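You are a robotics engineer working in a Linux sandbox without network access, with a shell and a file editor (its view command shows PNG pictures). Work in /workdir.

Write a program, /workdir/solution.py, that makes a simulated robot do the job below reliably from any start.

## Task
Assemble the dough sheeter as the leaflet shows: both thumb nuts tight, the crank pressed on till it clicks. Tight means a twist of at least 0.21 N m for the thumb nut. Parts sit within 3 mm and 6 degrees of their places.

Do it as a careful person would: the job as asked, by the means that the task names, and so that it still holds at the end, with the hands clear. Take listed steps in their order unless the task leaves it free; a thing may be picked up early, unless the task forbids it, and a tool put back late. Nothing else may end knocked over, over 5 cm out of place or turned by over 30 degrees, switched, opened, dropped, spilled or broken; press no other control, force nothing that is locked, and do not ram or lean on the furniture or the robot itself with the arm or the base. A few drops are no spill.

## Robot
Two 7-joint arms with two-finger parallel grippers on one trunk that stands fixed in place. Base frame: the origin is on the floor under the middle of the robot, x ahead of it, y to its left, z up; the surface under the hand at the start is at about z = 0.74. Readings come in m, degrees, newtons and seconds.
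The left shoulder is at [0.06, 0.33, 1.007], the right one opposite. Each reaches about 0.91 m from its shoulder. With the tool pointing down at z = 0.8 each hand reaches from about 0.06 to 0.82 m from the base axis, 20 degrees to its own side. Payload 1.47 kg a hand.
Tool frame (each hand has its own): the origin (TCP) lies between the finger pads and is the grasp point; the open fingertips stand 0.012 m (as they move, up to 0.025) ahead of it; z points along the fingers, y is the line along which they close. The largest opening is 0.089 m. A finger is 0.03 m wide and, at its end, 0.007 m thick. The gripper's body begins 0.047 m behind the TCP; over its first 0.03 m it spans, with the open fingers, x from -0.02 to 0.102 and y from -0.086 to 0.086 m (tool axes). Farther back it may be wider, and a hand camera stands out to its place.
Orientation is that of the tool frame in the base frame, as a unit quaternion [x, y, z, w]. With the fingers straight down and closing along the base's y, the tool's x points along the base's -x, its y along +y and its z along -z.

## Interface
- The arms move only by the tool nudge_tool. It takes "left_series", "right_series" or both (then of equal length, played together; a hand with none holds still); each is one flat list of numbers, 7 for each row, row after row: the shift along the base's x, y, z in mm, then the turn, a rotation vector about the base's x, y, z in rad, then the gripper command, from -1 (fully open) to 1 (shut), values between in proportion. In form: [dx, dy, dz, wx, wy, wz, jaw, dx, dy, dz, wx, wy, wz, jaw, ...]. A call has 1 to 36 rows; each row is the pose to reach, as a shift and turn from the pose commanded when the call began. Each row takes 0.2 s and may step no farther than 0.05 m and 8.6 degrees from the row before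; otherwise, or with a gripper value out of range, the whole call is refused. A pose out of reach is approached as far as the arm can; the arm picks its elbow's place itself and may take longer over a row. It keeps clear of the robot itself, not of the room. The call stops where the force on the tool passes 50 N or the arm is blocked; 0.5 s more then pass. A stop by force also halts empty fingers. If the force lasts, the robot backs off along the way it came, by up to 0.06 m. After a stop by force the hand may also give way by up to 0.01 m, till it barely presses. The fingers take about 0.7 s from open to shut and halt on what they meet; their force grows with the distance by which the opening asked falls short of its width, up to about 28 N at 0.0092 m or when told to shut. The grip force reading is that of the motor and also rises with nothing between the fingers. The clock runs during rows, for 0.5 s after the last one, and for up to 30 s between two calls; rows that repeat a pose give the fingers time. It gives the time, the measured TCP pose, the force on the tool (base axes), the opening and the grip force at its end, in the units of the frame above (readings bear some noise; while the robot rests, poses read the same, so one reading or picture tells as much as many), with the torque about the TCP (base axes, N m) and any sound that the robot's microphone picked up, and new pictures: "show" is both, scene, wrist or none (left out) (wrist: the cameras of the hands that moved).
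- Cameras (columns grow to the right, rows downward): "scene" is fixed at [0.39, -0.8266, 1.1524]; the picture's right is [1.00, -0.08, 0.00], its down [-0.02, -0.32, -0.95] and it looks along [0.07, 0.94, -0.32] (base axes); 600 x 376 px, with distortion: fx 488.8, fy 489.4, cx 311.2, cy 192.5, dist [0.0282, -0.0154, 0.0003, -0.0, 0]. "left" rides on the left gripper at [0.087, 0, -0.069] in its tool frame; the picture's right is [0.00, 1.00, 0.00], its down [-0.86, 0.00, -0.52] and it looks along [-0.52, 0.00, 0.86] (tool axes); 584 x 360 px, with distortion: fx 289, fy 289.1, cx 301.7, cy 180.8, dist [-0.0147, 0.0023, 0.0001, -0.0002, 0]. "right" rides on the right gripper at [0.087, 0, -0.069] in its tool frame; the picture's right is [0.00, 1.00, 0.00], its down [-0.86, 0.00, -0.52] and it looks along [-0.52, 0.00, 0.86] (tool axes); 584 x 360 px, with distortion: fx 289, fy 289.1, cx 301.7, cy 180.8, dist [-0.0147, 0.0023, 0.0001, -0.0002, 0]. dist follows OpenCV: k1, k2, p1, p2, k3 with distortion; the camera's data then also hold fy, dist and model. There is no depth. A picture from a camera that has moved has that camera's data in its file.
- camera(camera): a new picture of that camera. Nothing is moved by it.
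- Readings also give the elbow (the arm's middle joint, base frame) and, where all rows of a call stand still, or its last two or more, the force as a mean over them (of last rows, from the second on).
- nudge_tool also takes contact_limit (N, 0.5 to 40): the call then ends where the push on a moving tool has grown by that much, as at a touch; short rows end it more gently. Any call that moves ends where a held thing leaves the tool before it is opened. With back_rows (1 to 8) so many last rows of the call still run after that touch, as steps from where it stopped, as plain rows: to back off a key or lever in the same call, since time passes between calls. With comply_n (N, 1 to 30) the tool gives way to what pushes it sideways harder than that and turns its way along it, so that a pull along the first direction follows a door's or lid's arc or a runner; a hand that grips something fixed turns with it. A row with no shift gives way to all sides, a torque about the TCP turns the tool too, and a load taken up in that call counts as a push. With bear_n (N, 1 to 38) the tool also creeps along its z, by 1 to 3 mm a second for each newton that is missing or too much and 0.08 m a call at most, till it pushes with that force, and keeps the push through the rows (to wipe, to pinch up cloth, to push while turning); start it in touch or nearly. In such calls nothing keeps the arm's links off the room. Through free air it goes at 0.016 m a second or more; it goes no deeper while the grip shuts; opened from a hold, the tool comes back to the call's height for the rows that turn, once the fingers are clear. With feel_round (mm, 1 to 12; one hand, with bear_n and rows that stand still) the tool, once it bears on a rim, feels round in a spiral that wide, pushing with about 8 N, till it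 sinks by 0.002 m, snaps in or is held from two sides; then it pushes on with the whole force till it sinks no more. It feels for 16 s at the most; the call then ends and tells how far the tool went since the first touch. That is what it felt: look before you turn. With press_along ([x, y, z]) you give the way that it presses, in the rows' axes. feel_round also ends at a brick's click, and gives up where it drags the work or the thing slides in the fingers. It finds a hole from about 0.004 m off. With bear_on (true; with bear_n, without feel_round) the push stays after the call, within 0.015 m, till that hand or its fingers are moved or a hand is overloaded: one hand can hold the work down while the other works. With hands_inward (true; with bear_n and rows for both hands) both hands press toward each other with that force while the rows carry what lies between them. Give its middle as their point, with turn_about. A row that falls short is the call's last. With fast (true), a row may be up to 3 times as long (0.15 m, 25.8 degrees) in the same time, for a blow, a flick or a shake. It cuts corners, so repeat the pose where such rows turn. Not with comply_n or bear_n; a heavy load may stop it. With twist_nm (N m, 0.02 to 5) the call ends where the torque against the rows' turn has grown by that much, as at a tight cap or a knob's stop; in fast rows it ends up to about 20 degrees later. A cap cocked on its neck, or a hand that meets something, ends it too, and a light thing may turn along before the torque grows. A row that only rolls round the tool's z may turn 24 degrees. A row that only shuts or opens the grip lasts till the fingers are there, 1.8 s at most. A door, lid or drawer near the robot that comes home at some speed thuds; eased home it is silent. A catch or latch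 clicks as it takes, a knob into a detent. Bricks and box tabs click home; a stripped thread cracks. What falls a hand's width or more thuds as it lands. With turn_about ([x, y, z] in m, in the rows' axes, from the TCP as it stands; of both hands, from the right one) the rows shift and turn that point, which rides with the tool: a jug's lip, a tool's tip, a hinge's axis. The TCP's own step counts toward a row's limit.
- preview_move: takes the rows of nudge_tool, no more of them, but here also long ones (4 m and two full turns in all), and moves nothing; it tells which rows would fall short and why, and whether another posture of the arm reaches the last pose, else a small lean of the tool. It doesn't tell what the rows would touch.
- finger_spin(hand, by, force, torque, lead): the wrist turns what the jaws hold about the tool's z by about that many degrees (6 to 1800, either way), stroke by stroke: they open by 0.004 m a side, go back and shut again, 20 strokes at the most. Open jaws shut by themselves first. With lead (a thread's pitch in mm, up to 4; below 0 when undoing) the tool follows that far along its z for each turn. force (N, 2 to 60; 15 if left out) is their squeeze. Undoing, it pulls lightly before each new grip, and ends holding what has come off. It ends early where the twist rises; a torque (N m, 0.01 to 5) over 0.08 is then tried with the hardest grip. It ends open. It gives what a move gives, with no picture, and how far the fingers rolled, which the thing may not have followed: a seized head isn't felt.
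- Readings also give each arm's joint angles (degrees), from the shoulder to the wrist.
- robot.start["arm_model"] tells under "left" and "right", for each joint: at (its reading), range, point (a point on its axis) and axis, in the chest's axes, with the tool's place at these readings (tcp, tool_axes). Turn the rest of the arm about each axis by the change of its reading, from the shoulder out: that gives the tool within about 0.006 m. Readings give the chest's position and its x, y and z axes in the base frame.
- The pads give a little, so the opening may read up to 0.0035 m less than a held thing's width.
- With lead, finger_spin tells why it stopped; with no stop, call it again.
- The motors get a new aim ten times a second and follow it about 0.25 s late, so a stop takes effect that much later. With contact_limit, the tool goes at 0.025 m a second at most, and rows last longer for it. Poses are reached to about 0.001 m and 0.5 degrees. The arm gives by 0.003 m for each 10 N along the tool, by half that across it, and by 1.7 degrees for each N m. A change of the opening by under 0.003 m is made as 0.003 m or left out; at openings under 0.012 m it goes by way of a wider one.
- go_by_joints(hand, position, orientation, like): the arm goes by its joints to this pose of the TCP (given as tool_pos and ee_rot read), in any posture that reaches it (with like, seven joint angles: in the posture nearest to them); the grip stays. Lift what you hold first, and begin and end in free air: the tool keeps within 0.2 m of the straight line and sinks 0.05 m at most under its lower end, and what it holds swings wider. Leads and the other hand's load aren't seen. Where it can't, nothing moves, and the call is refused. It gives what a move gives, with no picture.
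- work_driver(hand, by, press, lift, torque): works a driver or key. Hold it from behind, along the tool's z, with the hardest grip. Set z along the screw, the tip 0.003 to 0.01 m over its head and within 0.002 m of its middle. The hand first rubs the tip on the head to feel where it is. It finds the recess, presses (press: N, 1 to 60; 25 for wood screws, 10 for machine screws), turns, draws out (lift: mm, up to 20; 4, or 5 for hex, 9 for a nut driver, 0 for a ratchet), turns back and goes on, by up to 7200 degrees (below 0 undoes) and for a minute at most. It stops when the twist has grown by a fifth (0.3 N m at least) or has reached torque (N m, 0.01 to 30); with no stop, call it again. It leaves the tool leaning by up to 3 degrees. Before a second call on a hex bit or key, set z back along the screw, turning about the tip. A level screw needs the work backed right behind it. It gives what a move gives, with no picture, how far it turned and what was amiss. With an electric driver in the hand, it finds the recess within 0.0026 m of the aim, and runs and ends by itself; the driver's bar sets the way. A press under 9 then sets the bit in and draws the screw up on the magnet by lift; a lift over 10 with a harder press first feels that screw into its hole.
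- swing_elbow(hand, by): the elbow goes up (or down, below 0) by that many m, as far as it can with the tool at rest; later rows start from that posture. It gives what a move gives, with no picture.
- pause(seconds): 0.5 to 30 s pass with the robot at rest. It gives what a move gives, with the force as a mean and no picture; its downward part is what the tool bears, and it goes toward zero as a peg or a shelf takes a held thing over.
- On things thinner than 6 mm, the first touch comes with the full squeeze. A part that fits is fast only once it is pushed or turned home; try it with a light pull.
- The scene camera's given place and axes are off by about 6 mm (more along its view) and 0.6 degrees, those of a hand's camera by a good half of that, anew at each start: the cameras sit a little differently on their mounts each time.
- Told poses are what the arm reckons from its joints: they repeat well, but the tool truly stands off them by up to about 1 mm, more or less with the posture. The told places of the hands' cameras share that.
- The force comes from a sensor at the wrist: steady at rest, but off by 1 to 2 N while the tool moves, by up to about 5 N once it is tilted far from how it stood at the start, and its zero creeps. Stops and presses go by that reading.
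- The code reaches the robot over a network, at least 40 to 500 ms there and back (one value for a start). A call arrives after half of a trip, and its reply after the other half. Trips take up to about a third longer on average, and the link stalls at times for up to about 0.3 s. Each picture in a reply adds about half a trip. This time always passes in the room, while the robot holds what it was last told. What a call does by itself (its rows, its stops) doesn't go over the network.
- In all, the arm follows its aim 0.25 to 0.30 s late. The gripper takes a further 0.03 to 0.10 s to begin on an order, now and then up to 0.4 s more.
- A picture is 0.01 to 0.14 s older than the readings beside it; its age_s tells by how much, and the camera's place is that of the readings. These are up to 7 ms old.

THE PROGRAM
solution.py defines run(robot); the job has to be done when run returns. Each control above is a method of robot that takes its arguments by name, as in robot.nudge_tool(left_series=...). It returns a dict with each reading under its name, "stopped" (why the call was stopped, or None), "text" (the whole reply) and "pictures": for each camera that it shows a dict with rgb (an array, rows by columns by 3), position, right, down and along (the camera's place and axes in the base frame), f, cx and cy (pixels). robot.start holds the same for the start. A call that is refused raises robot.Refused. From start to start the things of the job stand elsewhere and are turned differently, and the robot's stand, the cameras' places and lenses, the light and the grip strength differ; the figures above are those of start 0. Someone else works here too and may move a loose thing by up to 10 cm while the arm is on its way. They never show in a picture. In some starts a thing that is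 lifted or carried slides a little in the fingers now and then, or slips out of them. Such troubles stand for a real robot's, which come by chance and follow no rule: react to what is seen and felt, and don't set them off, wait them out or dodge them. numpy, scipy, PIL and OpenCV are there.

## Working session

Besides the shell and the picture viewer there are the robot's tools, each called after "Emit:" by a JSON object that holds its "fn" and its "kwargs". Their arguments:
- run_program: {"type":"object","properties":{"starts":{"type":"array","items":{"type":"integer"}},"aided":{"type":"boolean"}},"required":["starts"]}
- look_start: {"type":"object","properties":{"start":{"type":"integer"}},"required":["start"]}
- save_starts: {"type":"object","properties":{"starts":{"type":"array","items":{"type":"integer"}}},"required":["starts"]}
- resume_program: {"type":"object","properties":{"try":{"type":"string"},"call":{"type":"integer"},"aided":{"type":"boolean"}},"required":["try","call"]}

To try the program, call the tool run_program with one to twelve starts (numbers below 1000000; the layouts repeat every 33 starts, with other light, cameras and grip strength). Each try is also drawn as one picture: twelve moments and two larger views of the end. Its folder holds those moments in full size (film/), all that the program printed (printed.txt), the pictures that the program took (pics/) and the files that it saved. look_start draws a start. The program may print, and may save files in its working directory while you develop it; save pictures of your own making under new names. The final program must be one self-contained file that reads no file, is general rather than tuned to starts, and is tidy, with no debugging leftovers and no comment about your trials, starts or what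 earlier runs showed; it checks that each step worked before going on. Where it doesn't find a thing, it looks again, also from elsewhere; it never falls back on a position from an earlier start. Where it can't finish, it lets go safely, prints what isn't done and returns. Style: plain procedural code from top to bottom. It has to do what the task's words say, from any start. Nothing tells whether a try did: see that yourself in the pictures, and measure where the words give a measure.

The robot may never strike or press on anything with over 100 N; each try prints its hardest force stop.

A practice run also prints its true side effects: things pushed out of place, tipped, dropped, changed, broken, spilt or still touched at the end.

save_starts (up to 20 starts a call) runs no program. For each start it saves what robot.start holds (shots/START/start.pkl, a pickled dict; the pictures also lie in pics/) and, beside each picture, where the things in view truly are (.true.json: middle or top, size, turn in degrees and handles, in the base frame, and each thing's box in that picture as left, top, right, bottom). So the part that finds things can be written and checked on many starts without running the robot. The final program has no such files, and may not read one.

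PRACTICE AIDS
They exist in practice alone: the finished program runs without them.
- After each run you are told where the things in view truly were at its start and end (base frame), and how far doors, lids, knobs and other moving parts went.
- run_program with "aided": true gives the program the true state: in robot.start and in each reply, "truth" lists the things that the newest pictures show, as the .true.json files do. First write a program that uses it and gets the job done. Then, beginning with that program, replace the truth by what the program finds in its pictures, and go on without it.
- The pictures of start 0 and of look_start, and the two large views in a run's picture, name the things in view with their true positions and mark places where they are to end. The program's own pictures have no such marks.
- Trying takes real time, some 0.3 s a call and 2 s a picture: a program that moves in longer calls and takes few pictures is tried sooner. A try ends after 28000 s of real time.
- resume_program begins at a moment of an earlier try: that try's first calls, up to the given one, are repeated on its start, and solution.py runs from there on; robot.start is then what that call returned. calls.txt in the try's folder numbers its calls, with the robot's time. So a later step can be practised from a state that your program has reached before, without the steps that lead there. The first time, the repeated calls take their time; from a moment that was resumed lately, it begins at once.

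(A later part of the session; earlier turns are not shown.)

```bash
cd /workdir; awk '($1>=354 && $1<=432) || ($1>=690 && $1<=728)' runs/032_start426/log.txt | grep -v "refind frame\|=inspect\|ELBOW\|lift_off\| inspect:\|pick_up:" | cut -c1-215 | head -60; grep ELBOW runs/032_start427/log.txt | awk '{printf "%s:%s ",$1,$4}'
```

```text
 354  671   >>  stopped in row 8 (left hand): the held thing left the tool left at [46.3 144.3 192.5] F [-0.3 -1.0 0.8] w 0.00
 354  671   travel left <-0.0 -0.0 178.7|127 127 0> -> False
 354  671   line_up left <0.0 0.0 98.0|0 0 0> -> None
 354  671  =put_in False
 362  682   search steel roller<50.5 193.9 18.1|-0 -0 13>s0.50 True err[-0.8 0.6 0.9]t89
 362  682   refind steel roller (358, 362) [8.5 5.9 -1.6 0.6 0.6 0.0] 0.05 err[0.4 -43.1 12.3]t89
 362  682  plan steel roller<50.5 193.9 18.1|-0 -0 13>s0.50 <0.0 0.0 98.0|0 0 0> -> (left c2.3 grip(w36 c1.4 tip[0.0 -24.0 -8.0] z[0.0 0.0 -1.0]) tool<55.8 170.5 34.4|112 141 -0> spot=None)
 367  695   refind steel roller (367) [0.2 -0.2 -0.0 -1.0 -0.5 0.1] 0.42 err[-0.6 0.3 1.0]t89
 369  699   >>  TOUCH left at [57.4 170.5 49.5] F [-1.1 -0.4 2.5] w 45.10
 370  701  =pick_up False
 377  710   search steel roller<50.4 193.4 18.0|-0 -0 13>s0.49 True err[-1.0 0.1 0.7]t89
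 377  710   refind steel roller (373, 377) [0.0 -0.2 0.3 -0.8 0.0 -0.2] 0.40 err[-0.8 0.3 1.3]t89
 377  710  plan steel roller<50.4 193.4 18.0|-0 -0 13>s0.49 <0.0 0.0 98.0|0 0 0> -> (left c2.3 grip(w36 c1.4 tip[0.0 -24.0 10.0] z[0.0 0.0 1.0]) tool<55.6 170.0 32.3|140 -113 0> spot=None)
 381  720   refind steel roller (381) [0.3 -0.1 0.3 -0.4 0.1 0.2] 0.41 err[-0.6 0.0 1.1]t89
 383  724   >>  TOUCH left at [56.9 169.6 49.6] F [-0.4 0.2 1.6] w 44.50
 384  725  =pick_up False
 391  735   search steel roller<50.8 192.4 17.8|-0 -0 13>s0.51 True err[-0.5 -0.9 0.6]t89
 391  735   refind steel roller (387, 391) [0.2 -0.0 0.1 -0.6 -0.3 0.3] 0.42 err[-0.7 0.1 1.0]t89
 391  735  plan steel roller<50.8 192.4 17.8|-0 -0 13>s0.51 <0.0 0.0 98.0|0 0 0> -> (left c4.3 grip(w36 c1.4 tip[0.0 -24.0 -8.0] z[0.0 0.0 -1.0]) tool<56.1 169.0 34.1|112 141 -0> spot=None)
 395  744   refind steel roller (395) [-0.2 1.2 -0.1 -1.3 0.3 0.3] 0.42 err[-0.6 0.3 0.7]t89
 397  748   >>  TOUCH left at [56.9 170.4 50.0] F [-0.2 -0.1 1.0] w 45.10
 398  750  =pick_up False
 405  759   search steel roller<50.3 192.7 17.6|-1 2 13>s0.49 False err[-1.0 -0.6 0.5]t89
 405  759   refind steel roller (401, 405) [-0.5 0.4 -0.2 -0.6 0.1 -0.1] 0.40 err[-1.0 -0.5 0.5]t89
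 405  759  plan steel roller<50.3 192.7 17.6|-1 2 13>s0.49 <0.0 0.0 98.0|0 0 0> -> (left c4.3 grip(w36 c1.4 tip[0.0 -24.0 -8.0] z[0.0 0.0 -1.0]) tool<55.5 169.5 34.2|140 -112 1> spot=None)
 409  769   refind steel roller (409) [0.2 0.2 0.6 0.0 0.2 0.2] 0.41 err[-0.8 -0.3 1.0]t89
 411  773   >>  TOUCH left at [57.2 169.9 49.6] F [0.0 0.2 0.7] w 45.10
 412  775  =pick_up False
 419  784   search steel roller<50.5 192.9 18.2|-0 -3 13>s0.52 False err[-0.8 -0.4 1.1]t89
 419  784   refind steel roller (415, 419) [0.2 0.1 0.6 0.1 -1.0 0.2] 0.42 err[-0.8 -0.4 1.1]t89
 419  784  plan steel roller<50.5 192.9 18.2|-0 -3 13>s0.52 <0.0 0.0 98.0|0 0 0> -> (right c5.6 grip(w36 c2.6 tip[0.0 -24.7 0.4] z[0.0 -0.3 -1.0]) tool<42.9 172.5 39.1|96 113 18> spot=None)
 424  797   >> swing_elbow  right at [-244.4 -460.6 336.3] F [-0.1 0.1 0.2] w 89.00
 428  807   refind steel roller (428) [0.7 0.1 0.8 -0.0 -0.1 -0.2] 0.38 err[-0.1 -0.3 1.8]t89
 431  813   jaws right 0 -> 35.20 F [-0.1 0.6 0.5]
 432  815  =pick_up True
 432  815  put_in: right <0.0 0.0 98.0|0 0 0>
 432  815   choose_goal right <0.0 0.0 98.0|0 0 0> -> (<-0.0 0.0 98.0|-0 -0 -0>, 0.00)
 691 1466   search thumb nut<-196.8 191.1 0.4|-127 0 127>s0.59 True err[-0.7 0.4 0.3]t90
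 691 1466   refind thumb nut (686, 691) [0.6 -1.6 1.7 0.1 1.5 -0.4] 0.47 err[-0.8 0.4 0.1]t90
 691 1466  plan thumb nut<-196.8 191.1 0.4|-127 0 127>s0.59 <-20.5 -85.0 146.2|0 0 0> -> (right c5.3 grip(w27 c0.3 tip[-4.5 0.0 -7.1] z[0.5 0.0 -0.9]) tool<-211.2 191.1 17.3|156 -0 90> spot=None)
 695 1484   >> swing_elbow  right at [-243.4 -459.2 335.9] F [0.2 0.5 0.0] w 88.30
 696 1484   falls_short right [0.4 -35.8 -20.5 126.2 -11.5 87.7 -16.1] <-250.2 191.3 39.8|156 -0 90> right hand would fall short: row 28, 29, 30 (row 28: the arm would meet the other arm; short by 0.033 m and 0.0 de
 699 1489   by_joints right <-242.1 -459.8 346.5|174 -45 0> -> None
 699 1489   straighten right -> None
 701 1503   >>   right at [-249.5 192.0 171.2] F [0.4 0.7 0.1] w 36.50
 701 1503   travel right <-250.2 191.3 39.8|156 -0 90> -> False
 701 1503  =pick_up False
 702 1504   >> swing_elbow  right at [-249.7 192.1 171.3] F [0.3 0.5 0.1] w 36.50
 705 1511   by_joints right <-290.5 114.8 346.1|154 93 0> -> None
 705 1511   straighten right -> None
 716 1531   search thumb nut<-196.9 191.3 0.3|-124 -7 123>s0.59 False err[-0.8 0.7 0.2]t90
 716 1531   refind thumb nut (711, 716) [-0.1 0.2 -0.1 0.6 -0.0 -0.4] 0.47 err[-0.8 0.6 0.2]t90
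 716 1531  plan thumb nut<-196.9 191.3 0.3|-124 -7 123>s0.59 <-20.5 -85.0 146.2|0 0 0> -> (left c6.9 grip(w27 c0.1 tip[4.7 0.0 8.1] z[1.0 0.0 0.3]) tool<-198.8 191.4 19.6|-179 1 23> spot=<-50.1 269.8 13.5|91 52 -91>
 722 1560   refind thumb nut (722) [-0.1 -0.7 -0.1 0.1 -0.0 0.2] 0.40 err[-0.9 -0.0 0.1]t90
 725 1566   jaws left 0 -> 27.20 F [0.1 0.1 1.1]
 727 1573  =pick_up True
 727 1573  set_down: left <-50.1 269.8 13.5|91 52 -91>
109:129.35 110:139.35 
```

```bash
cd /workdir/dev; wc -l *.py; cat job.py
```

```text
   165 arm.py
     7 build.py
    69 bundle.py
    41 c1.py
    28 c2.py
    12 cmp.py
    46 col.py
    62 data.py
   103 dbg.py
    59 e1.py
    28 e2.py
    17 e3.py
    56 e4.py
    54 e5.py
    42 e6.py
     8 e7.py
    56 explib.py
   262 find.py
    67 fit.py
   265 geo.py
    20 gm.py
   417 job.py
    21 m1.py
    12 mont.py
     5 p1.py
    37 p2.py
    25 p3.py
     9 p4.py
     9 p5.py
   167 parts.py
   254 plan.py
     9 q1.py
    17 q10.py
    15 q11.py
    11 q12.py
    17 q13.py
    22 q2.py
    21 q3.py
    22 q4.py
    13 q5.py
    10 q6.py
    17 q7.py
    19 q8.py
    29 q9.py
    15 r1.py
    16 r2.py
    15 r3.py
    22 r4.py
    20 r5.py
    19 r6.py
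    19 r7.py
    21 r8.py
     6 r9.py
    40 rec.py
   282 room.py
   355 see.py
    52 shapes0.py
     4 sub.py
    13 t1.py
    18 t2.py
    16 t3.py
    26 t4.py
    21 t5.py
    27 t6.py
    31 tools.py
    15 v1.py
    71 x1.py
    23 x2.py
    17 x3.py
  3809 total
from find import *

# ----------------------------------------------------------------------------------------------------------------
# Picking up and putting in
# ----------------------------------------------------------------------------------------------------------------

# Sideways steps with which a part feels for its opening.
FEELERS = [radius * rot(Z, angle) @ X for radius, first, count in ((0.9, 0, 6), (1.9, 22, 8))
           for angle in np.arange(first, 360, 360 / count)]


def holds(hand):
    """Whether the hand still has its part; if not, the part is taken to lie below it till it has been seen."""
    arm = arms[hand]
    if arm["held"] and arm["opening"] < 0.4 * arm["width"]:
        T = arm["tool"] @ arm["in hand"]
        arm["held"].update(state="loose", pose=settled(arm["held"]["name"], T[None], np.array([True]))[0], share=0)
        arm["held"], arm["asked"] = None, 30
    return arm["held"] is not None


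def back_off(hand, distance=28):
    move(hand, arms[hand]["aim"] @ pose(-distance * Z), step=10)


def let_go(hand, sidestep=0 * X):
    arm = arms[hand]
    arm["held"].update(state="loose", pose=arm["tool"] @ arm["in hand"], share=0)
    arm["held"] = None
    set_jaws(hand, max(13, arm["width"] + GAP - 1))
    move(hand, shifted(arm["aim"], sidestep))
    back_off(hand)


def lift_off(hand):
    """Lifts a part just gripped, and tells whether it came free. Near the table's edge it is brought inward first."""
    arm = arms[hand]
    to_go = TABLE_FRONT + 130 - apply(inverse(world["frame"]), centre_of(arm["held"]))[0]
    if move(hand, shifted(arm["aim"], (30 if to_go < 15 else 14) * Z), step=10, contact_limit=20)["stopped"]:
        return False
    if to_go >= 15:
        path = np.array(line(arm["aim"], shifted(arm["aim"], to_go * world["frame"][:3, 0]), 5))
        lifts = np.maximum.accumulate(np.maximum(0, 6 - headroom(relief(bodies())[6], path, hand_points(hand))))
        count = np.logical_and.accumulate((lifts < 45) & (reach(hand, path)[1] > 5)).sum()
        if count:
            path[:count, 2, 3] += eased(lifts[:count], 10)
            rise = line(arm["aim"], shifted(arm["aim"], Z * (path[0] - arm["aim"])[2, 3]), 10)
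            play(hand, rise + list(path[:count]), contact_limit=5)
    return True


def pick_up(hand, thing, T, grip):
    """Takes a part that lies at pose T by a grip, and tells whether it is in the hand."""
    arm = arms[hand]
    take_turn(hand)
    arm["asked"], arm["width"] = grip["width"] + GAP + 3 * (grip["width"] < 8), grip["width"]
    thing.setdefault("failed", []).append(T @ grip["pose"])
    if not travel(hand, T @ grip["pose"] @ pose(-45 * Z), rest=2):
        thing["failed"] += thing["failed"][-1:] * 2
        return False
    seen, share = refind(thing["name"], T, [scene(look(hand), bodies(thing), 0.7)], (5, 5, 1, 1, 1, 8),
                         (1.2, 1.2, 0.5, 0.5, 0.5, 2))
    if share < 0.22 or apart(T, seen)[0] > 4:
        return False
    tool = seen @ grip["pose"]
    move(hand, tool @ pose(-32 * Z))
    move(hand, tool, step=5, rest=1, contact_limit=5)
    short = apply(inverse(tool), arm["tool"][:3, 3])
    if np.linalg.norm(short) < 3:
        set_jaws(hand, 0)
        if -min(4, 0.6 * arm["width"]) < arm["opening"] - arm["width"] < 2.5:
            arm["held"], arm["in hand"] = thing, pose(-short * (1, 0, 1)) @ inverse(grip["pose"])
            thing.update(state="held", pose=seen, failed=thing["failed"][:-1])
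            if not lift_off(hand) and holds(hand):
                let_go(hand)
                thing["failed"].append(tool)
            return holds(hand)
        set_jaws(hand, max(arm["opening"], arm["width"]) + GAP + 3)
    back_off(hand)
    return False


def grip_in_use(hand):
    return {"pose": inverse(arms[hand]["in hand"])[None], "width": np.array([arms[hand]["width"]])}


def lower_onto(hand, spot):
    """Lowers the held part to a pose on the board, and tells whether it stands there."""
    arm = arms[hand]
    tool = spot @ inverse(arm["in hand"])
    if not (travel(hand, shifted(tool, 30 * Z), rest=2) and holds(hand)):
        return False
    see_in_hand(look(hand))
    better = spot @ inverse(arm["in hand"])
    tool = better if better[2, 2] < -0.42 and reach(hand, better)[1][0] > 3 else tool
    move(hand, shifted(tool, 22 * Z))
    move(hand, shifted(tool, -4 * Z), step=4, contact_limit=3.5)
    return arm["tool"][2, 3] < tool[2, 3] + 9


def other_spot(hand, tried):
    """An open place where the held part can be set down as it is held, if possible the same way up as before."""
    name, maps = arms[hand]["held"]["name"], relief(bodies())
    poses = np.array([pose(spot, rot(Z, yaw)) @ resting(name, down) for down in RESTS[name]
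                      for spot, _ in free_spots(name, maps) for yaw in range(0, 360, 30)] + [tried[0]])
    costs = options(grip_in_use(hand), poses, maps, 65, 8, [hand])[0][HANDS.index(hand), :, 0]
    costs += 2 * np.linalg.norm(poses[:, 2, :3] - tried[0][2, :3], axis=1)
    for spot in tried:
        costs += 10 * (np.linalg.norm(poses[:, :2, 3] - spot[:2, 3], axis=1) < 100)
    return poses[costs.argmin()] if np.isfinite(costs.min()) else tried[0]


def set_down(hand, spot):
    """Puts the held part down at a pose on the board or else in another open place. Tells whether it didn't slip."""
    arm, tried = arms[hand], [spot]
    while not lower_onto(hand, tried[-1]) and holds(hand):
        if len(tried) > 3:
            move(hand, shifted(arm["aim"], Z * (TABLE - arm["aim"][2, 3])), step=5, contact_limit=3.5)
            break
        tried.append(other_spot(hand, tried))
    if not holds(hand):
        return False
    arm["held"]["failed"] = []
    let_go(hand)
    return True


def choose_goal(hand, seat):
    """Of the poses that a seat allows the held part: the best (frame's axes), and how far above it the hand stops."""
    name, held = arms[hand]["held"]["name"], grip_in_use(hand)
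    costs, tools = mount_options(name, seat, held, relief(bodies()), [hand], 3)
    k = costs[HANDS.index(hand), :, 0].argmin()
    if not np.isfinite(costs[HANDS.index(hand), k, 0]):
        return None, 0
    goal = seat_poses(name, seat)[k]
    return inverse(world["frame"]) @ goal, (tools[k, 0, 2, 3] - (goal @ held["pose"][0])[2, 3]) * (name in SLIDES)


def line_up(hand, seat):
    """Brings the held part before its seat by sight. Returns the tool's pose for the seat and the lift, or None."""
    arm, name = arms[hand], arms[hand]["held"]["name"]
    way, lead, chosen_for, looks = way_in(name), LEADS[name][0], None, 0
    for _ in range(6):
        if chosen_for is None or np.any(np.array(apart(chosen_for, arm["in hand"])) > (3, 6)):
            (goal, lift), chosen_for, looks = choose_goal(hand, seat), arm["in hand"], 0
            if goal is None:
                return None
            tool = world["frame"] @ goal @ inverse(arm["in hand"])
            arrived = travel(hand, shifted(tool, way * (lead + 25)), rest=2)
        else:
            arrived = not move(hand, shifted(tool, way * lead), step=6, rest=2, contact_limit=4)["stopped"]
            if not arrived:
                move(hand, shifted(arm["aim"], way * 8), rest=2)
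        if not holds(hand) or not see_in_hand(view := look(hand)):
            return None
        before, tool, looks = tool, frame_in(view) @ goal @ inverse(arm["in hand"]), looks + 1
        if looks > 1 and arrived and np.all(np.array(apart(before, tool)) < (3, 3)):
            return tool, lift
    return None


def put_in(hand, seat):
    """Takes the held part into its seat, feeling for the opening if it is blocked. Tells whether it went in."""
    arm, name = arms[hand], arms[hand]["held"]["name"]
    way, (lead, guided) = way_in(name), LEADS[name]
    for feelers in ([], FEELERS[:6], FEELERS):
        lined_up = line_up(hand, seat)
        if not lined_up:
            return False
        tool, lift = lined_up
        start = lead - 2
        for step in [0 * X] + feelers:
            aside = shifted(tool, swing(Z, way) @ step)
            move(hand, shifted(aside, way * start), rest=1)
            move(hand, shifted(aside, way * (lift if lift > 3 else -2)), step=3, contact_limit=4)
            left = way @ (arm["tool"][:3, 3] - tool[:3, 3])
            if holds(hand) and left > max(guided, lift + 3) and lift <= 3 and not step.any():
                bear(hand, -way, 2, bear_n=6, feel_round=4)
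                left = way @ (arm["tool"][:3, 3] - tool[:3, 3])
            if not holds(hand):
                return False
            if left < max(guided, lift + 3):
                return True
            start = left + 3
            move(hand, shifted(arm["aim"], way * 3))
        move(hand, shifted(arm["aim"], way * (lead - start)), step=10)
    return False


# ----------------------------------------------------------------------------------------------------------------
# The nuts and the crank
# ----------------------------------------------------------------------------------------------------------------

NUT_TWIST = 0.3


def upright_over(tip, opening, turns, hands):
    """The best hand and pose for fingers that point down, with their tips at a point (frame's axes)."""
    tools = np.array([world["frame"] @ pose(tip + Z * fingertip(opening), rot(Z, turn) @ DOWN) for turn in turns])
    best = []
    for hand in hands:
        joints, ease = reach(hand, tools)
        merit = np.minimum(ease, 40) - abs(joints[:, 6]) / 8 + 8 * (hand == world["turn"])
        best.append((merit.max(), hand, tools[merit.argmax()]))
    return max(best, key=lambda option: option[0])[1:]


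def tighten(nut, seat):
    """Spins a nut that stands on its stud down till it is tight, and sees that it is down."""
    seen, home = inverse(world["frame"]) @ nut["pose"], pose((*seat[:2, 3], NUT_DOWN))
    for _ in range(4):
        height, tight = np.clip(seen[2, 3], NUT_DOWN, NUT_ON_STUD), False
        hand, tool = upright_over(np.r_[home[:2, 3], height - 4], 27, range(0, 360, 15), HANDS)
        arm, in_frame = arms[hand], inverse(world["frame"]) @ tool
        take_turn(hand)
        arm["asked"] = 38
        if not travel(hand, shifted(tool, 35 * Z), rest=2):
            continue
        tool = frame_in(look(hand)) @ in_frame
        move(hand, shifted(tool, 25 * Z))
        move(hand, tool, step=5, rest=1, contact_limit=5)
        lowest = tool[2, 3] - (height - NUT_DOWN) - 2
        for _ in range(6 if apart(tool, arm["tool"])[0] < 3 else 0):
            reply = note(world["robot"].finger_spin(hand=hand, by=1800, force=15, torque=NUT_TWIST, lead=1.0))
            arm["aim"], tight = arm["tool"], "rose to the torque" in reply["text"]
            if reply["stopped"] or tight or arm["tool"][2, 3] < lowest:
                break
        set_jaws(hand, 40)
        back_off(hand)
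        seen = see_in_seat(hand, nut, home)
        if not sits("thumb nut", seen, home):
            return False
        if tight and seen[2, 3] < NUT_DOWN + 2.2:
            return True
    return False


def brace():
    """Holds the left hand's shut fingers against the bridge's far end, so that the board can't slide away."""
    arm, way = arms["left"], -world["frame"][:3, 1]
    arm["asked"] = 0
    _, tool = upright_over(np.array((0, 100 + PAD_HALF + 6, 116)), 0, (90, 270), ["left"])
    if travel("left", tool) and move("left", shifted(tool, 14 * way), step=2, contact_limit=5)["stopped"]:
        bear("left", way, 8, bear_n=10, bear_on=True)


def press_crank():
    """With the right hand at the crank and the left bracing the frame, presses harder and harder till it clicks."""
    arm, way = arms["right"], world["frame"][:3, 1]
    for force in (22, 28, 34, 40):
        if world["clicked"]:
            break
        start = arm["aim"]
        move("right", shifted(start, way * 1.6 * force), step=1.5, contact_limit=force)
        move("right", shifted(start, way * (way @ (arm["tool"] - start)[:3, 3] - 1)))
    return world["clicked"]


def end_brace():
    move("left", shifted(arms["left"]["aim"], world["frame"][:3, 1] * 22), step=5)
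    park("left")


def push_crank_home():
    """Presses on the hub of a crank that hangs loose on its pin, with the right hand's shut fingers."""
    park("right")
    brace()
    arms["right"]["asked"] = 0
    _, tool = upright_over(np.array((0, -141 - PAD_HALF, 92)), 0, (90, 270), ["right"])
    if travel("right", tool):
        if move("right", shifted(tool, world["frame"][:3, 1] * 22), step=2, contact_limit=4)["stopped"]:
            press_crank()
        move("right", tool)
    end_brace()


# ----------------------------------------------------------------------------------------------------------------
# The job
# ----------------------------------------------------------------------------------------------------------------

STEPS = [("bottom bearing", (0, -POST_Y, 49)), ("bottom bearing", (0, POST_Y, 49)), ("white roller", (0, 0, 58)),
         ("middle bearing", (0, -POST_Y, 78)), ("middle bearing", (0, POST_Y, 78)), ("steel roller", (0, 0, 98)),
         ("top bearing", (0, -POST_Y, 110.7)), ("top bearing", (0, POST_Y, 110.7)),
         ("feed plate", (SOCKET_X, 0, SOCKET_TOP)), ("feed plate", (-SOCKET_X, 0, SOCKET_TOP)),
         ("top bridge", (0, 0, 123.3)),
         ("thumb nut", (STUD_X, POST_Y, NUT_ON_STUD)), ("thumb nut", (-STUD_X, -POST_Y, NUT_ON_STUD)),
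         ("crank handle", (0, -104.5, 98)), ("flour duster", (0, 0, 160))]


def drag_clear(thing):
    """Sets shut fingertips on a thing that can't be gripped where it lies, and drags it toward open room."""
    chosen = plan_drag(thing)
    if not chosen:
        return
    hand, tool, way = chosen
    arm = arms[hand]
    take_turn(hand)
    arm["asked"] = 0
    if travel(hand, shifted(tool, 25 * Z)):
        move(hand, shifted(tool, -10 * Z), step=3, contact_limit=3)
        start = shifted(arm["aim"], -3 * Z)
        play(hand, [start] + line(start, shifted(start, way), 4), contact_limit=14)
        thing.update(pose=shifted(thing["pose"], (arm["tool"] - start)[:3, 3] * (1, 1, 0)), share=0)
        move(hand, shifted(arm["aim"], 25 * Z))


def move_aside(thing):
    """Takes a loose thing to an open place on the board."""
    for _ in range(4):
        if not inspect(thing):
            return
        chosen = plan(thing, None)
        if not chosen:
            drag_clear(thing)
        elif pick_up(hand := chosen["hand"], thing, chosen["pose"], chosen["grip"]) and set_down(hand, chosen["spot"]):
            return


def make_room(thing):
    """Helps a thing for which there is no grip: by moving a neighbour, if that would do, or else the thing itself."""
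    thing.setdefault("failed", []).extend([thing["pose"]] * 2)
    gaps = [(np.linalg.norm(centre_of(other) - centre_of(thing)), other) for other in loose() if other is not thing]
    gap, nearest = min(gaps, key=lambda pair: pair[0], default=(np.inf, None))
    if gap < 160 and np.isfinite(pick_options(thing["name"], thing["pose"], relief(bodies(*loose())))[0].min()):
        move_aside(nearest)
    else:
        drag_clear(thing)


def clear_the_way():
    for thing in loose():
        corners = apply(inverse(world["frame"]) @ thing["pose"], SHAPES[thing["name"]]["corners"])
        if in_the_way(corners, 0).any():
            move_aside(thing)


def release(hand):
    """Lets the held part go in its seat. The crank is pressed home first, and drawn off again if it doesn't click."""
    arm, name = arms[hand], arms[hand]["held"]["name"]
    if name != "crank handle":
        let_go(hand)
        return
    brace()
    stays = press_crank() or move(hand, shifted(arm["aim"], way_in(name) * 30), step=2, contact_limit=10)["stopped"]
    if holds(hand) and stays:
        let_go(hand, way_in(name) * SIDESTEP)
    end_brace()


def make_fast(thing, seat):
    """Sees that a part sits in its seat, and makes it fast there if it has to be."""
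    name, hand = thing["name"], world["turn"]
    seen = see_in_seat(hand, thing, seat)
    if name == "crank handle" and not world["clicked"]:
        if seen is not None and np.hypot(*(seen - seat)[[0, 2], 3]) < 4:
            push_crank_home()
        seen = see_in_seat(hand, thing, seat) if world["clicked"] else None
    if not sits(name, seen, seat) or (name == "thumb nut" and not tighten(thing, seat)):
        return False
    thing.update(state="mounted", seat=pose((*seat[:2, 3], NUT_DOWN)) if name == "thumb nut" else seat)
    return True


def at_seat(thing, seat):
    """Whether a loose thing was last known to be about where its seat is."""
    off = centre_of(thing) - apply(world["frame"] @ seat, middle_of(thing["name"]))
    near = np.linalg.norm(off[:2]) < (60 if thing["name"] == "crank handle" else 25)
    return near and (thing["share"] == 0 or off[2] > -8)


def install(name, seat):
    """Gets one part of a kind into a seat, by as many moves as that takes."""
    for _ in range(14):
        if world["bumped"]:
            follow_frame()
        if name in missing() and not hunt(name):
            return False
        place = apply(world["frame"] @ seat, middle_of(name))
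        thing = min(loose(name), key=lambda thing: (thing["share"] > 0, len(thing.get("failed", ())) // 2,
                                                    np.linalg.norm(centre_of(thing) - place)))
        if at_seat(thing, seat) and make_fast(thing, seat):
            return True
        if not inspect(thing) or (name == "crank handle" and world["clicked"] and at_seat(thing, seat)):
            continue
        chosen, world["clicked"] = plan(thing, seat), False
        if not chosen:
            make_room(thing)
        elif pick_up(hand := chosen["hand"], thing, chosen["pose"], chosen["grip"]):
            if chosen["spot"] is None and put_in(hand, seat):
                release(hand)
            if holds(hand):
                set_down(hand, thing["pose"] if chosen["spot"] is None else chosen["spot"])
    return False


def run(robot):
    set_up_arms(robot)
    done = 0
    try:
        if survey():
            for name, place in STEPS:
                if name in ("feed plate", "crank handle"):
                    clear_the_way()
                if not install(name, pose(place)):
                    break
                done += 1
    except robot.Refused as refusal:
        print("A move was refused:", refusal)
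    if done < len(STEPS):
        print("Not done:", ", ".join(name for name, _ in STEPS[done:]))
    for hand in HANDS:
        try:
            if holds(hand):
                set_down(hand, arms[hand]["held"]["pose"])
            park(hand)
        except robot.Refused as refusal:
            print("The", hand, "hand could not draw back:", refusal)
```

```bash
cd /workdir/dev; cat plan.py
```

```text
from see import *

# ----------------------------------------------------------------------------------------------------------------
# Choosing a hand and a grip, and where to set a part down when it cannot go to its seat in one move
# ----------------------------------------------------------------------------------------------------------------


def pinch(axis, width, xs, ys, zs, sideways=9):
    """Two opposite faces that the fingers can close on, given by the patch midway between them."""
    return {"axis": axis, "width": width, "sideways": sideways,
            "patch": np.unique(box(*(np.linspace(*ends, 11) for ends in (xs, ys, zs))), axis=0)}


def bearing_pinches(height):
    xs, ys, zs, flat = (-17, 17), (-11.5, 11.5), (-height / 2, height / 2), (0, 0)
    return [pinch(Y, 23, xs, flat, zs), pinch(X, 34, flat, ys, zs, 5), pinch(Z, height, xs, ys, flat)]


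# A part is mounted by its first pinch; the others serve to turn it over.
PINCHES = {
    "bottom bearing": bearing_pinches(18), "middle bearing": bearing_pinches(40), "top bearing": bearing_pinches(25),
    "white roller": [pinch(X, 36, (0, 0), (-55, 55), (-5, 5), 24)],
    "steel roller": [pinch(X, 36, (0, 0), (-55, 55), (-5, 5), 24)],
    "feed plate": [pinch(Y, 4, (-34, 34), (57.75, 57.75), (4.3, 21.3), 14)],
    "top bridge": [pinch(X, 46, (0, 0), (-65, 65), (0, BRIDGE_THICK), 16)],
    "thumb nut": [pinch(Y, 27.2, (-1, 1), (0, 0), (-3.2, 8), 13)],
    "flour duster": [pinch(Y, 37, (-4, 4), (0, 0), (-12, 23.7))],
    "crank handle": [pinch(Y, 10.2, (-6.3, 6.3), (-17.4, -17.4), (-43, -12), 1),
                     pinch(Z, 22, (-4, 4), (-66, -26), (-55, -55), 6)],
}
ROUND = {"white roller": Y, "steel roller": Y, "thumb nut": Z, "flour duster": Z}
# The turns that leave a part as it is.
SYMMETRIES = {name: [np.eye(3), rot(Z, 180)] for name in PINCHES} | {
    name: [rot(axis, angle) for angle in range(0, 360, 15)] for name, axis in ROUND.items()} | {
    "middle bearing": [np.eye(3), rot(X, 180), rot(Y, 180), rot(Z, 180)], "crank handle": [np.eye(3)]}
# How far before its seat a part is last looked at, and from how near on the seat guides it home.
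LEADS = {"bottom bearing": (93, 45), "middle bearing": (75, 40), "top bearing": (35, 12), "white roller": (80, 4),
         "steel roller": (40, 4), "feed plate": (26, 6), "top bridge": (32, 5), "thumb nut": (20, 4.5),
         "flour duster": (22, 6), "crank handle": (26, 6)}
# From how high a part may slide down into its seat, where the hand has no room to take it all the way.
SLIDES = {"bottom bearing": 45, "middle bearing": 40, "top bearing": 10, "thumb nut": 3, "feed plate": 3}
# How much wider than a part the fingers open, and how far they step away from the bridge as they leave the crank.
GAP, SIDESTEP = 9.0, 3.0


@functools.cache
def grips(name):
    """All ways to hold a part: the tool's poses in the part's axes, the widths, costs, and which will do to mount."""
    shape, found = SHAPES[name], []
    for number, faces in enumerate(PINCHES[name]):
        axis, patch, width = faces["axis"], faces["patch"], faces["width"]
        ways = [rot(axis, angle) @ (X if axis[2] else -Z) for angle in range(0, 360, 15)]
        tools = np.array([pose(patch.mean(axis=0), np.c_[np.cross(y, z), y, z]) @ pose((x, 0, depth - fingertip(width)))
                          for z in ways for y in (axis, -axis) for depth in np.arange(-12, 19, 2.0)
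                          for x in np.linspace(-1, 1, 7 if name == "thumb nut" else 5) * faces["sideways"]])
        on_pad = np.einsum("nij,npi->npj", tools[:, :3, :3], patch - tools[:, None, :3, 3]) - Z * fingertip(width)
        covered = np.clip(np.min([PAD_HALF - abs(on_pad[..., 0]), -on_pad[..., 2], on_pad[..., 2] + PAD_LENGTH],
                                 axis=0) / 3, 0, 1)
        share = covered.sum(axis=1) / covered.sum(axis=1).max()
        lever = np.linalg.norm(covered @ patch / (covered.sum(axis=1)[:, None] + 1e-6) - patch.mean(axis=0), axis=1)
        cost = 3 * (1 - share) ** 2 + lever / 40 + abs(on_pad[..., 0].mean(axis=1)) / 40 + 0.3 * (number > 0)
        good = np.flatnonzero(share > 0.25)
        hand = np.vstack([finger_points(round(width + 2)), finger_points(round(width + GAP)), BODY_POINTS]) + 2 * Z
        for k in good:
            points = apply(tools[k], hand)
            boxed = (points > shape["corners"].min(axis=0)) & (points < shape["corners"].max(axis=0))
            points = points[boxed.all(axis=1)]
            if not len(points) or depth_outside(shape, points).min() > 0:
                found.append((tools[k], width, cost[k], number == 0))
    return dict(zip(("pose", "width", "cost", "mounts"), (np.array(column) for column in zip(*found))))


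def some(table, index):
    return {key: column[index] for key, column in table.items()}


def equivalents(name, T):
    """The poses in which a part fills the same space as at T."""
    axis = T[:3, :3] @ ROUND.get(name, 0 * Z)
    if np.linalg.norm(axis[:2]) > 0.1:
        T = pose(T[:3, 3], swing(T[:3, :3] @ PINCHES[name][0]["axis"], np.cross(Z, axis)) @ T[:3, :3])
        T = T if T[:3, :3] @ ROUND[name] @ axis > 0 else T @ pose(turn=rot(PINCHES[name][0]["axis"], 180))
    return np.array([T @ pose(turn=turn) for turn in SYMMETRIES[name]])


def way_in(name):
    """The direction from a part's seat back along the way it comes."""
    return world["frame"][:3, :3] @ (-Y if name == "crank handle" else Z)


def seat_poses(name, seat):
    if name == "crank handle":
        return np.array([world["frame"] @ seat @ pose(turn=rot(Y, angle)) for angle in range(-120, 121, 15)])
    return equivalents(name, world["frame"] @ seat)


def options(held, poses, maps, most_tilt, most_lift=0, hands=HANDS, approach=None):
    """For each hand, each of a part's poses and each grip: what it costs to have the hand there, and its pose."""
    tools = (poses[:, None] @ held["pose"]).reshape(-1, 4, 4)
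    widths, tilts = np.tile(held["width"], len(poses)), np.degrees(np.arccos(np.clip(-tools[:, 2, 2], -1, 1)))
    cost = np.full(len(tools), np.inf)
    for width in np.unique(widths):
        k = np.flatnonzero((widths == width) & (tilts < most_tilt) & (abs(tools[:, 2, 1]) < 0.55))
        lifts = lifts_needed(maps, tools[k], (width, width + GAP), most_lift)
        costs = lifts / (3 + most_lift / 1.5) + (1.3, 0.3, 0)
        cost[k] = costs.min(axis=1) + 1.8 * tilts[k] / most_tilt + 2 * abs(tools[k, 2, 1])
        tools[k, 2, 3] += np.nan_to_num(lifts[np.arange(len(k)), costs.argmin(axis=1)], posinf=0)
    k, costs = np.flatnonzero(np.isfinite(cost)), np.full((len(HANDS), len(tools)), np.inf)
    for hand in hands if len(k) else ():
        ease = reach(hand, tools[k])[1]
        costs[HANDS.index(hand), k] = np.where(ease > 6, cost[k] + np.maximum(0, 35 - ease) / 15, np.inf)
        if approach is not None:
            costs[HANDS.index(hand), k] += np.clip(12 - postures(hand, pose(approach) @ tools[k])[1], 0, 15) / 6
    return costs.reshape(len(HANDS), len(poses), -1), tools.reshape(len(poses), -1, 4, 4)


def pick_options(name, T, maps, failed=()):
    """For each hand and grip: the least cost of picking a part up that way, and the part's pose that goes with it."""
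    poses = equivalents(name, T)
    costs, tools = options(grips(name), poses, maps, 63)
    for tool in failed:
        costs += 2 * ((abs(tools[..., :3, :3] - tool[:3, :3]).max(axis=(2, 3)) < 0.4)
                      & (np.linalg.norm(tools[..., :3, 3] - tool[:3, 3], axis=2) < 15))
    return costs.min(axis=1) + grips(name)["cost"], poses[costs.argmin(axis=1)]


def mount_options(name, seat, held, maps, hands=HANDS, leeway=0):
    if name == "crank handle":
        hands, seat = set(hands) & {"right"}, shifted(seat, -SIDESTEP * Y)
    return options(held, seat_poses(name, seat), maps, 34 + 2 * leeway, SLIDES.get(name, 0) + leeway, hands,
                   way_in(name) * (LEADS[name][0] + 25))


def resting(name, down):
    """A part's pose with that side down, above the origin and standing on its level."""
    turn = swing(down, -Z)
    return pose(-turn @ middle_of(name) * (1, 1, 0) - Z * (SHAPES[name]["corners"] @ turn[2]).min(), turn)


def rest_options(name, picks):
    """The ways in which a part, picked up at these costs, can be set down in the open: the most upright first."""
    held, found = grips(name), []
    for down in RESTS[name] + [X, -X] * (name == "feed plate"):
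        T = resting(name, down)
        tools = T @ held["pose"]
        tilts = np.degrees(np.arccos(np.clip(-tools[:, 2, 2], -1, 1)))
        lowest = np.array([(hand_cloud((round(width), round(width + GAP)))[0] @ tool[2, :3]).min() + tool[2, 3]
                           for tool, width in zip(tools, held["width"])])
        costs = picks + np.where((tilts < 63) & (lowest > -3.5) & (abs(tools[:, 2, 1]) < 0.1),
                                 tilts / 60 + np.maximum(0, 1.2 - lowest) / 3, np.inf)
        upright = max((T[:3, :3] @ turn)[2, 2] for turn in SYMMETRIES[name]) if name != "crank handle" else 1
        for hand, cost in zip(HANDS, costs):
            best = np.argsort(cost)[:8]
            if np.isfinite(cost[best[0]]):
                found.append((round(1 - upright), cost[best[0]], hand, T, best[np.isfinite(cost[best])]))
    return sorted(found, key=lambda option: option[:2])


def in_the_way(places, margin):
    """Whether places (frame's axes) lie under the feed plates or in the swing of the crank."""
    x, y = abs(places[..., 0]) - margin, places[..., 1]
    return ((x < 108) & (abs(y) < 100 + margin)) | ((x < 70) & (y < 0) & (y > -185 - margin))


def open_room(maps):
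    """A map of the distance to the nearest thing on the board; within things, less the distance to the open."""
    free = np.uint8(maps[0] < board_level() + 2)
    return cv2.distanceTransform(free, cv2.DIST_L2, 5) - cv2.distanceTransform(1 - free, cv2.DIST_L2, 5)


def free_spots(name, maps):
    """Open places on the board, well apart from each other, with how near each is to things or the edge."""
    grid = np.array([(x, y, 0) for x in range(-140, 91, 10) for y in range(-380, 381, 10)], float)
    radius = np.linalg.norm(SHAPES[name]["corners"] - middle_of(name), axis=1).max()
    grid = grid[~in_the_way(grid, radius + 5)]
    spots = apply(world["frame"], grid)
    room = height_at(open_room(maps), spots) - radius
    crowded = np.maximum(0, 60 - room) / 40 + np.maximum(0, TABLE_FRONT + 150 - grid[:, 0]) / 60
    found = []
    for k in np.argsort(crowded + 0.15 * chance.random(len(room))):
        if room[k] > 8 and len(found) < 12 and all(np.linalg.norm(spots[k] - spot) > 70 for spot, _ in found):
            found.append((spots[k], crowded[k]))
    return found


def stagings(name, picks, maps):
    """A few good moves that set a part down in the open, as upright as can be."""
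    spots, found = free_spots(name, maps), []
    for lean, _, hand, T, index in rest_options(name, picks) if spots else ():
        if len(found) >= 6 and lean > found[-1]["lean"]:
            break
        poses = np.array([pose(spot, rot(Z, yaw)) @ T for spot, _ in spots for yaw in range(0, 360, 30)])
        side = HANDS.index(hand)
        costs = options(some(grips(name), index), poses, maps, 63, 5, [hand])[0][side] + picks[side, index]
        costs += (np.repeat([crowded for _, crowded in spots], 12) + 0.3 * chance.random(len(poses)))[:, None]
        for _ in range(4):
            p, g = np.unravel_index(costs.argmin(), costs.shape)
            if np.isfinite(costs[p, g]):
                found.append({"hand": hand, "grip": index[g], "spot": poses[p], "cost": costs[p, g], "lean": lean})
            costs[p // 12 * 12:p // 12 * 12 + 12] += 1
            costs[p % 12::12] += 1.5
            costs[p] = np.inf
    return sorted(found, key=lambda move: (move["lean"], move["cost"]))[:8]


def plan(thing, seat):
    """The next move for a loose thing on its way to a seat (or just into the open, with no seat); or None."""
    name, maps = thing["name"], relief(bodies(thing))
    held, mounts = grips(name), np.full((len(HANDS), len(grips(name)["cost"])), np.inf)
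    if seat is not None:
        mounts[:, held["mounts"]] = mount_options(name, seat, some(held, held["mounts"]), maps)[0].min(axis=1)
    picks, poses = pick_options(name, thing["pose"], maps, thing.get("failed", ()))
    picks[HANDS.index(world["turn"])] -= 0.4
    side, grip = np.unravel_index((picks + mounts).argmin(), picks.shape)
    best = {"hand": HANDS[side], "grip": grip, "spot": None, "cost": (picks + mounts).min()}
    for move in stagings(name, picks, maps) if best["cost"] > 8 else ():
        if move["cost"] + 3 < best["cost"]:
            after = pick_options(name, move["spot"], maps)[0]
            rest = (after + mounts).min()
            if not np.isfinite(rest):
                rest = min([20 + 10 * lean + cost for lean, cost, *_ in rest_options(name, after)], default=80)
            if move["cost"] + 2 + rest < best["cost"]:
                best = move | {"cost": move["cost"] + 2 + rest}
    if not np.isfinite(best["cost"]):
        return None
    return best | {"pose": poses[HANDS.index(best["hand"]), best["grip"]], "grip": some(held, best["grip"])}


def plan_drag(thing):
    """A hand, its pose with shut fingers on top of a thing, and a shift that takes the thing to more room; or None."""
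    shape, known, shut = SHAPES[thing["name"]], bodies(thing), {"pose": np.eye(4)[None], "width": np.zeros(1)}
    maps, tops = relief(known), relief([(shape, thing["pose"])])[0]
    inner = cv2.erode(tops, np.ones((5, 5)))
    cells = chance.choice(np.argwhere(inner > tops.min()), 16)
    turns = [rot(Z, yaw) @ rot(Y, tilt) @ DOWN for yaw in range(0, 360, 30) for tilt in (-40, -20, 0, 20, 40)]
    on_tip = [pose(turn=turn) @ pose((PAD_HALF * round(1.5 * turn[2, 0]), 0, -fingertip(0))) for turn in turns]
    tools = np.array([pose((*(cell + MAP_CORNER), tops[tuple(cell)])) @ tool for cell in cells for tool in on_tip])
    costs, tools = options(shut, tools, relief(bodies()), 63, 8)
    costs = costs[..., 0] + np.repeat((tops - inner)[tuple(cells.T)].clip(0, 6) / 3, len(turns))
    k = np.argsort(costs.min(axis=0))[:60]
    room = open_room(maps)
    points, best, least = apply(thing["pose"], shape["edges"][::5, 0]), None, np.inf
    for way in (length * rot(Z, angle) @ X for angle in range(0, 360, 20) for length in (25, 55)):
        swept = np.vstack([points + share * way for share in (0.15, 0.4, 0.7, 1)])
        blocked = np.any([depth_outside(body, apply(inverse(T), swept)) < -2 for body, T in known], axis=0).mean()
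        on_board = ground(centre_of(thing) + 1.3 * way) > board_level() - 1
        total = (costs[:, k] + 60 * blocked + 3 * (not on_board) + chance.random()
                 - height_at(room, points + way).clip(-50, 50).mean() / 6)
        for share in (0.5, 1):
            total += options(shut, pose(share * way) @ tools[k, 0], maps, 63, 2)[0][..., 0] / 4
        if total.min() < least:
            side, n = np.unravel_index(total.argmin(), total.shape)
            best, least = (HANDS[side], tools[k[n], 0], way), total.min()
    return best
```

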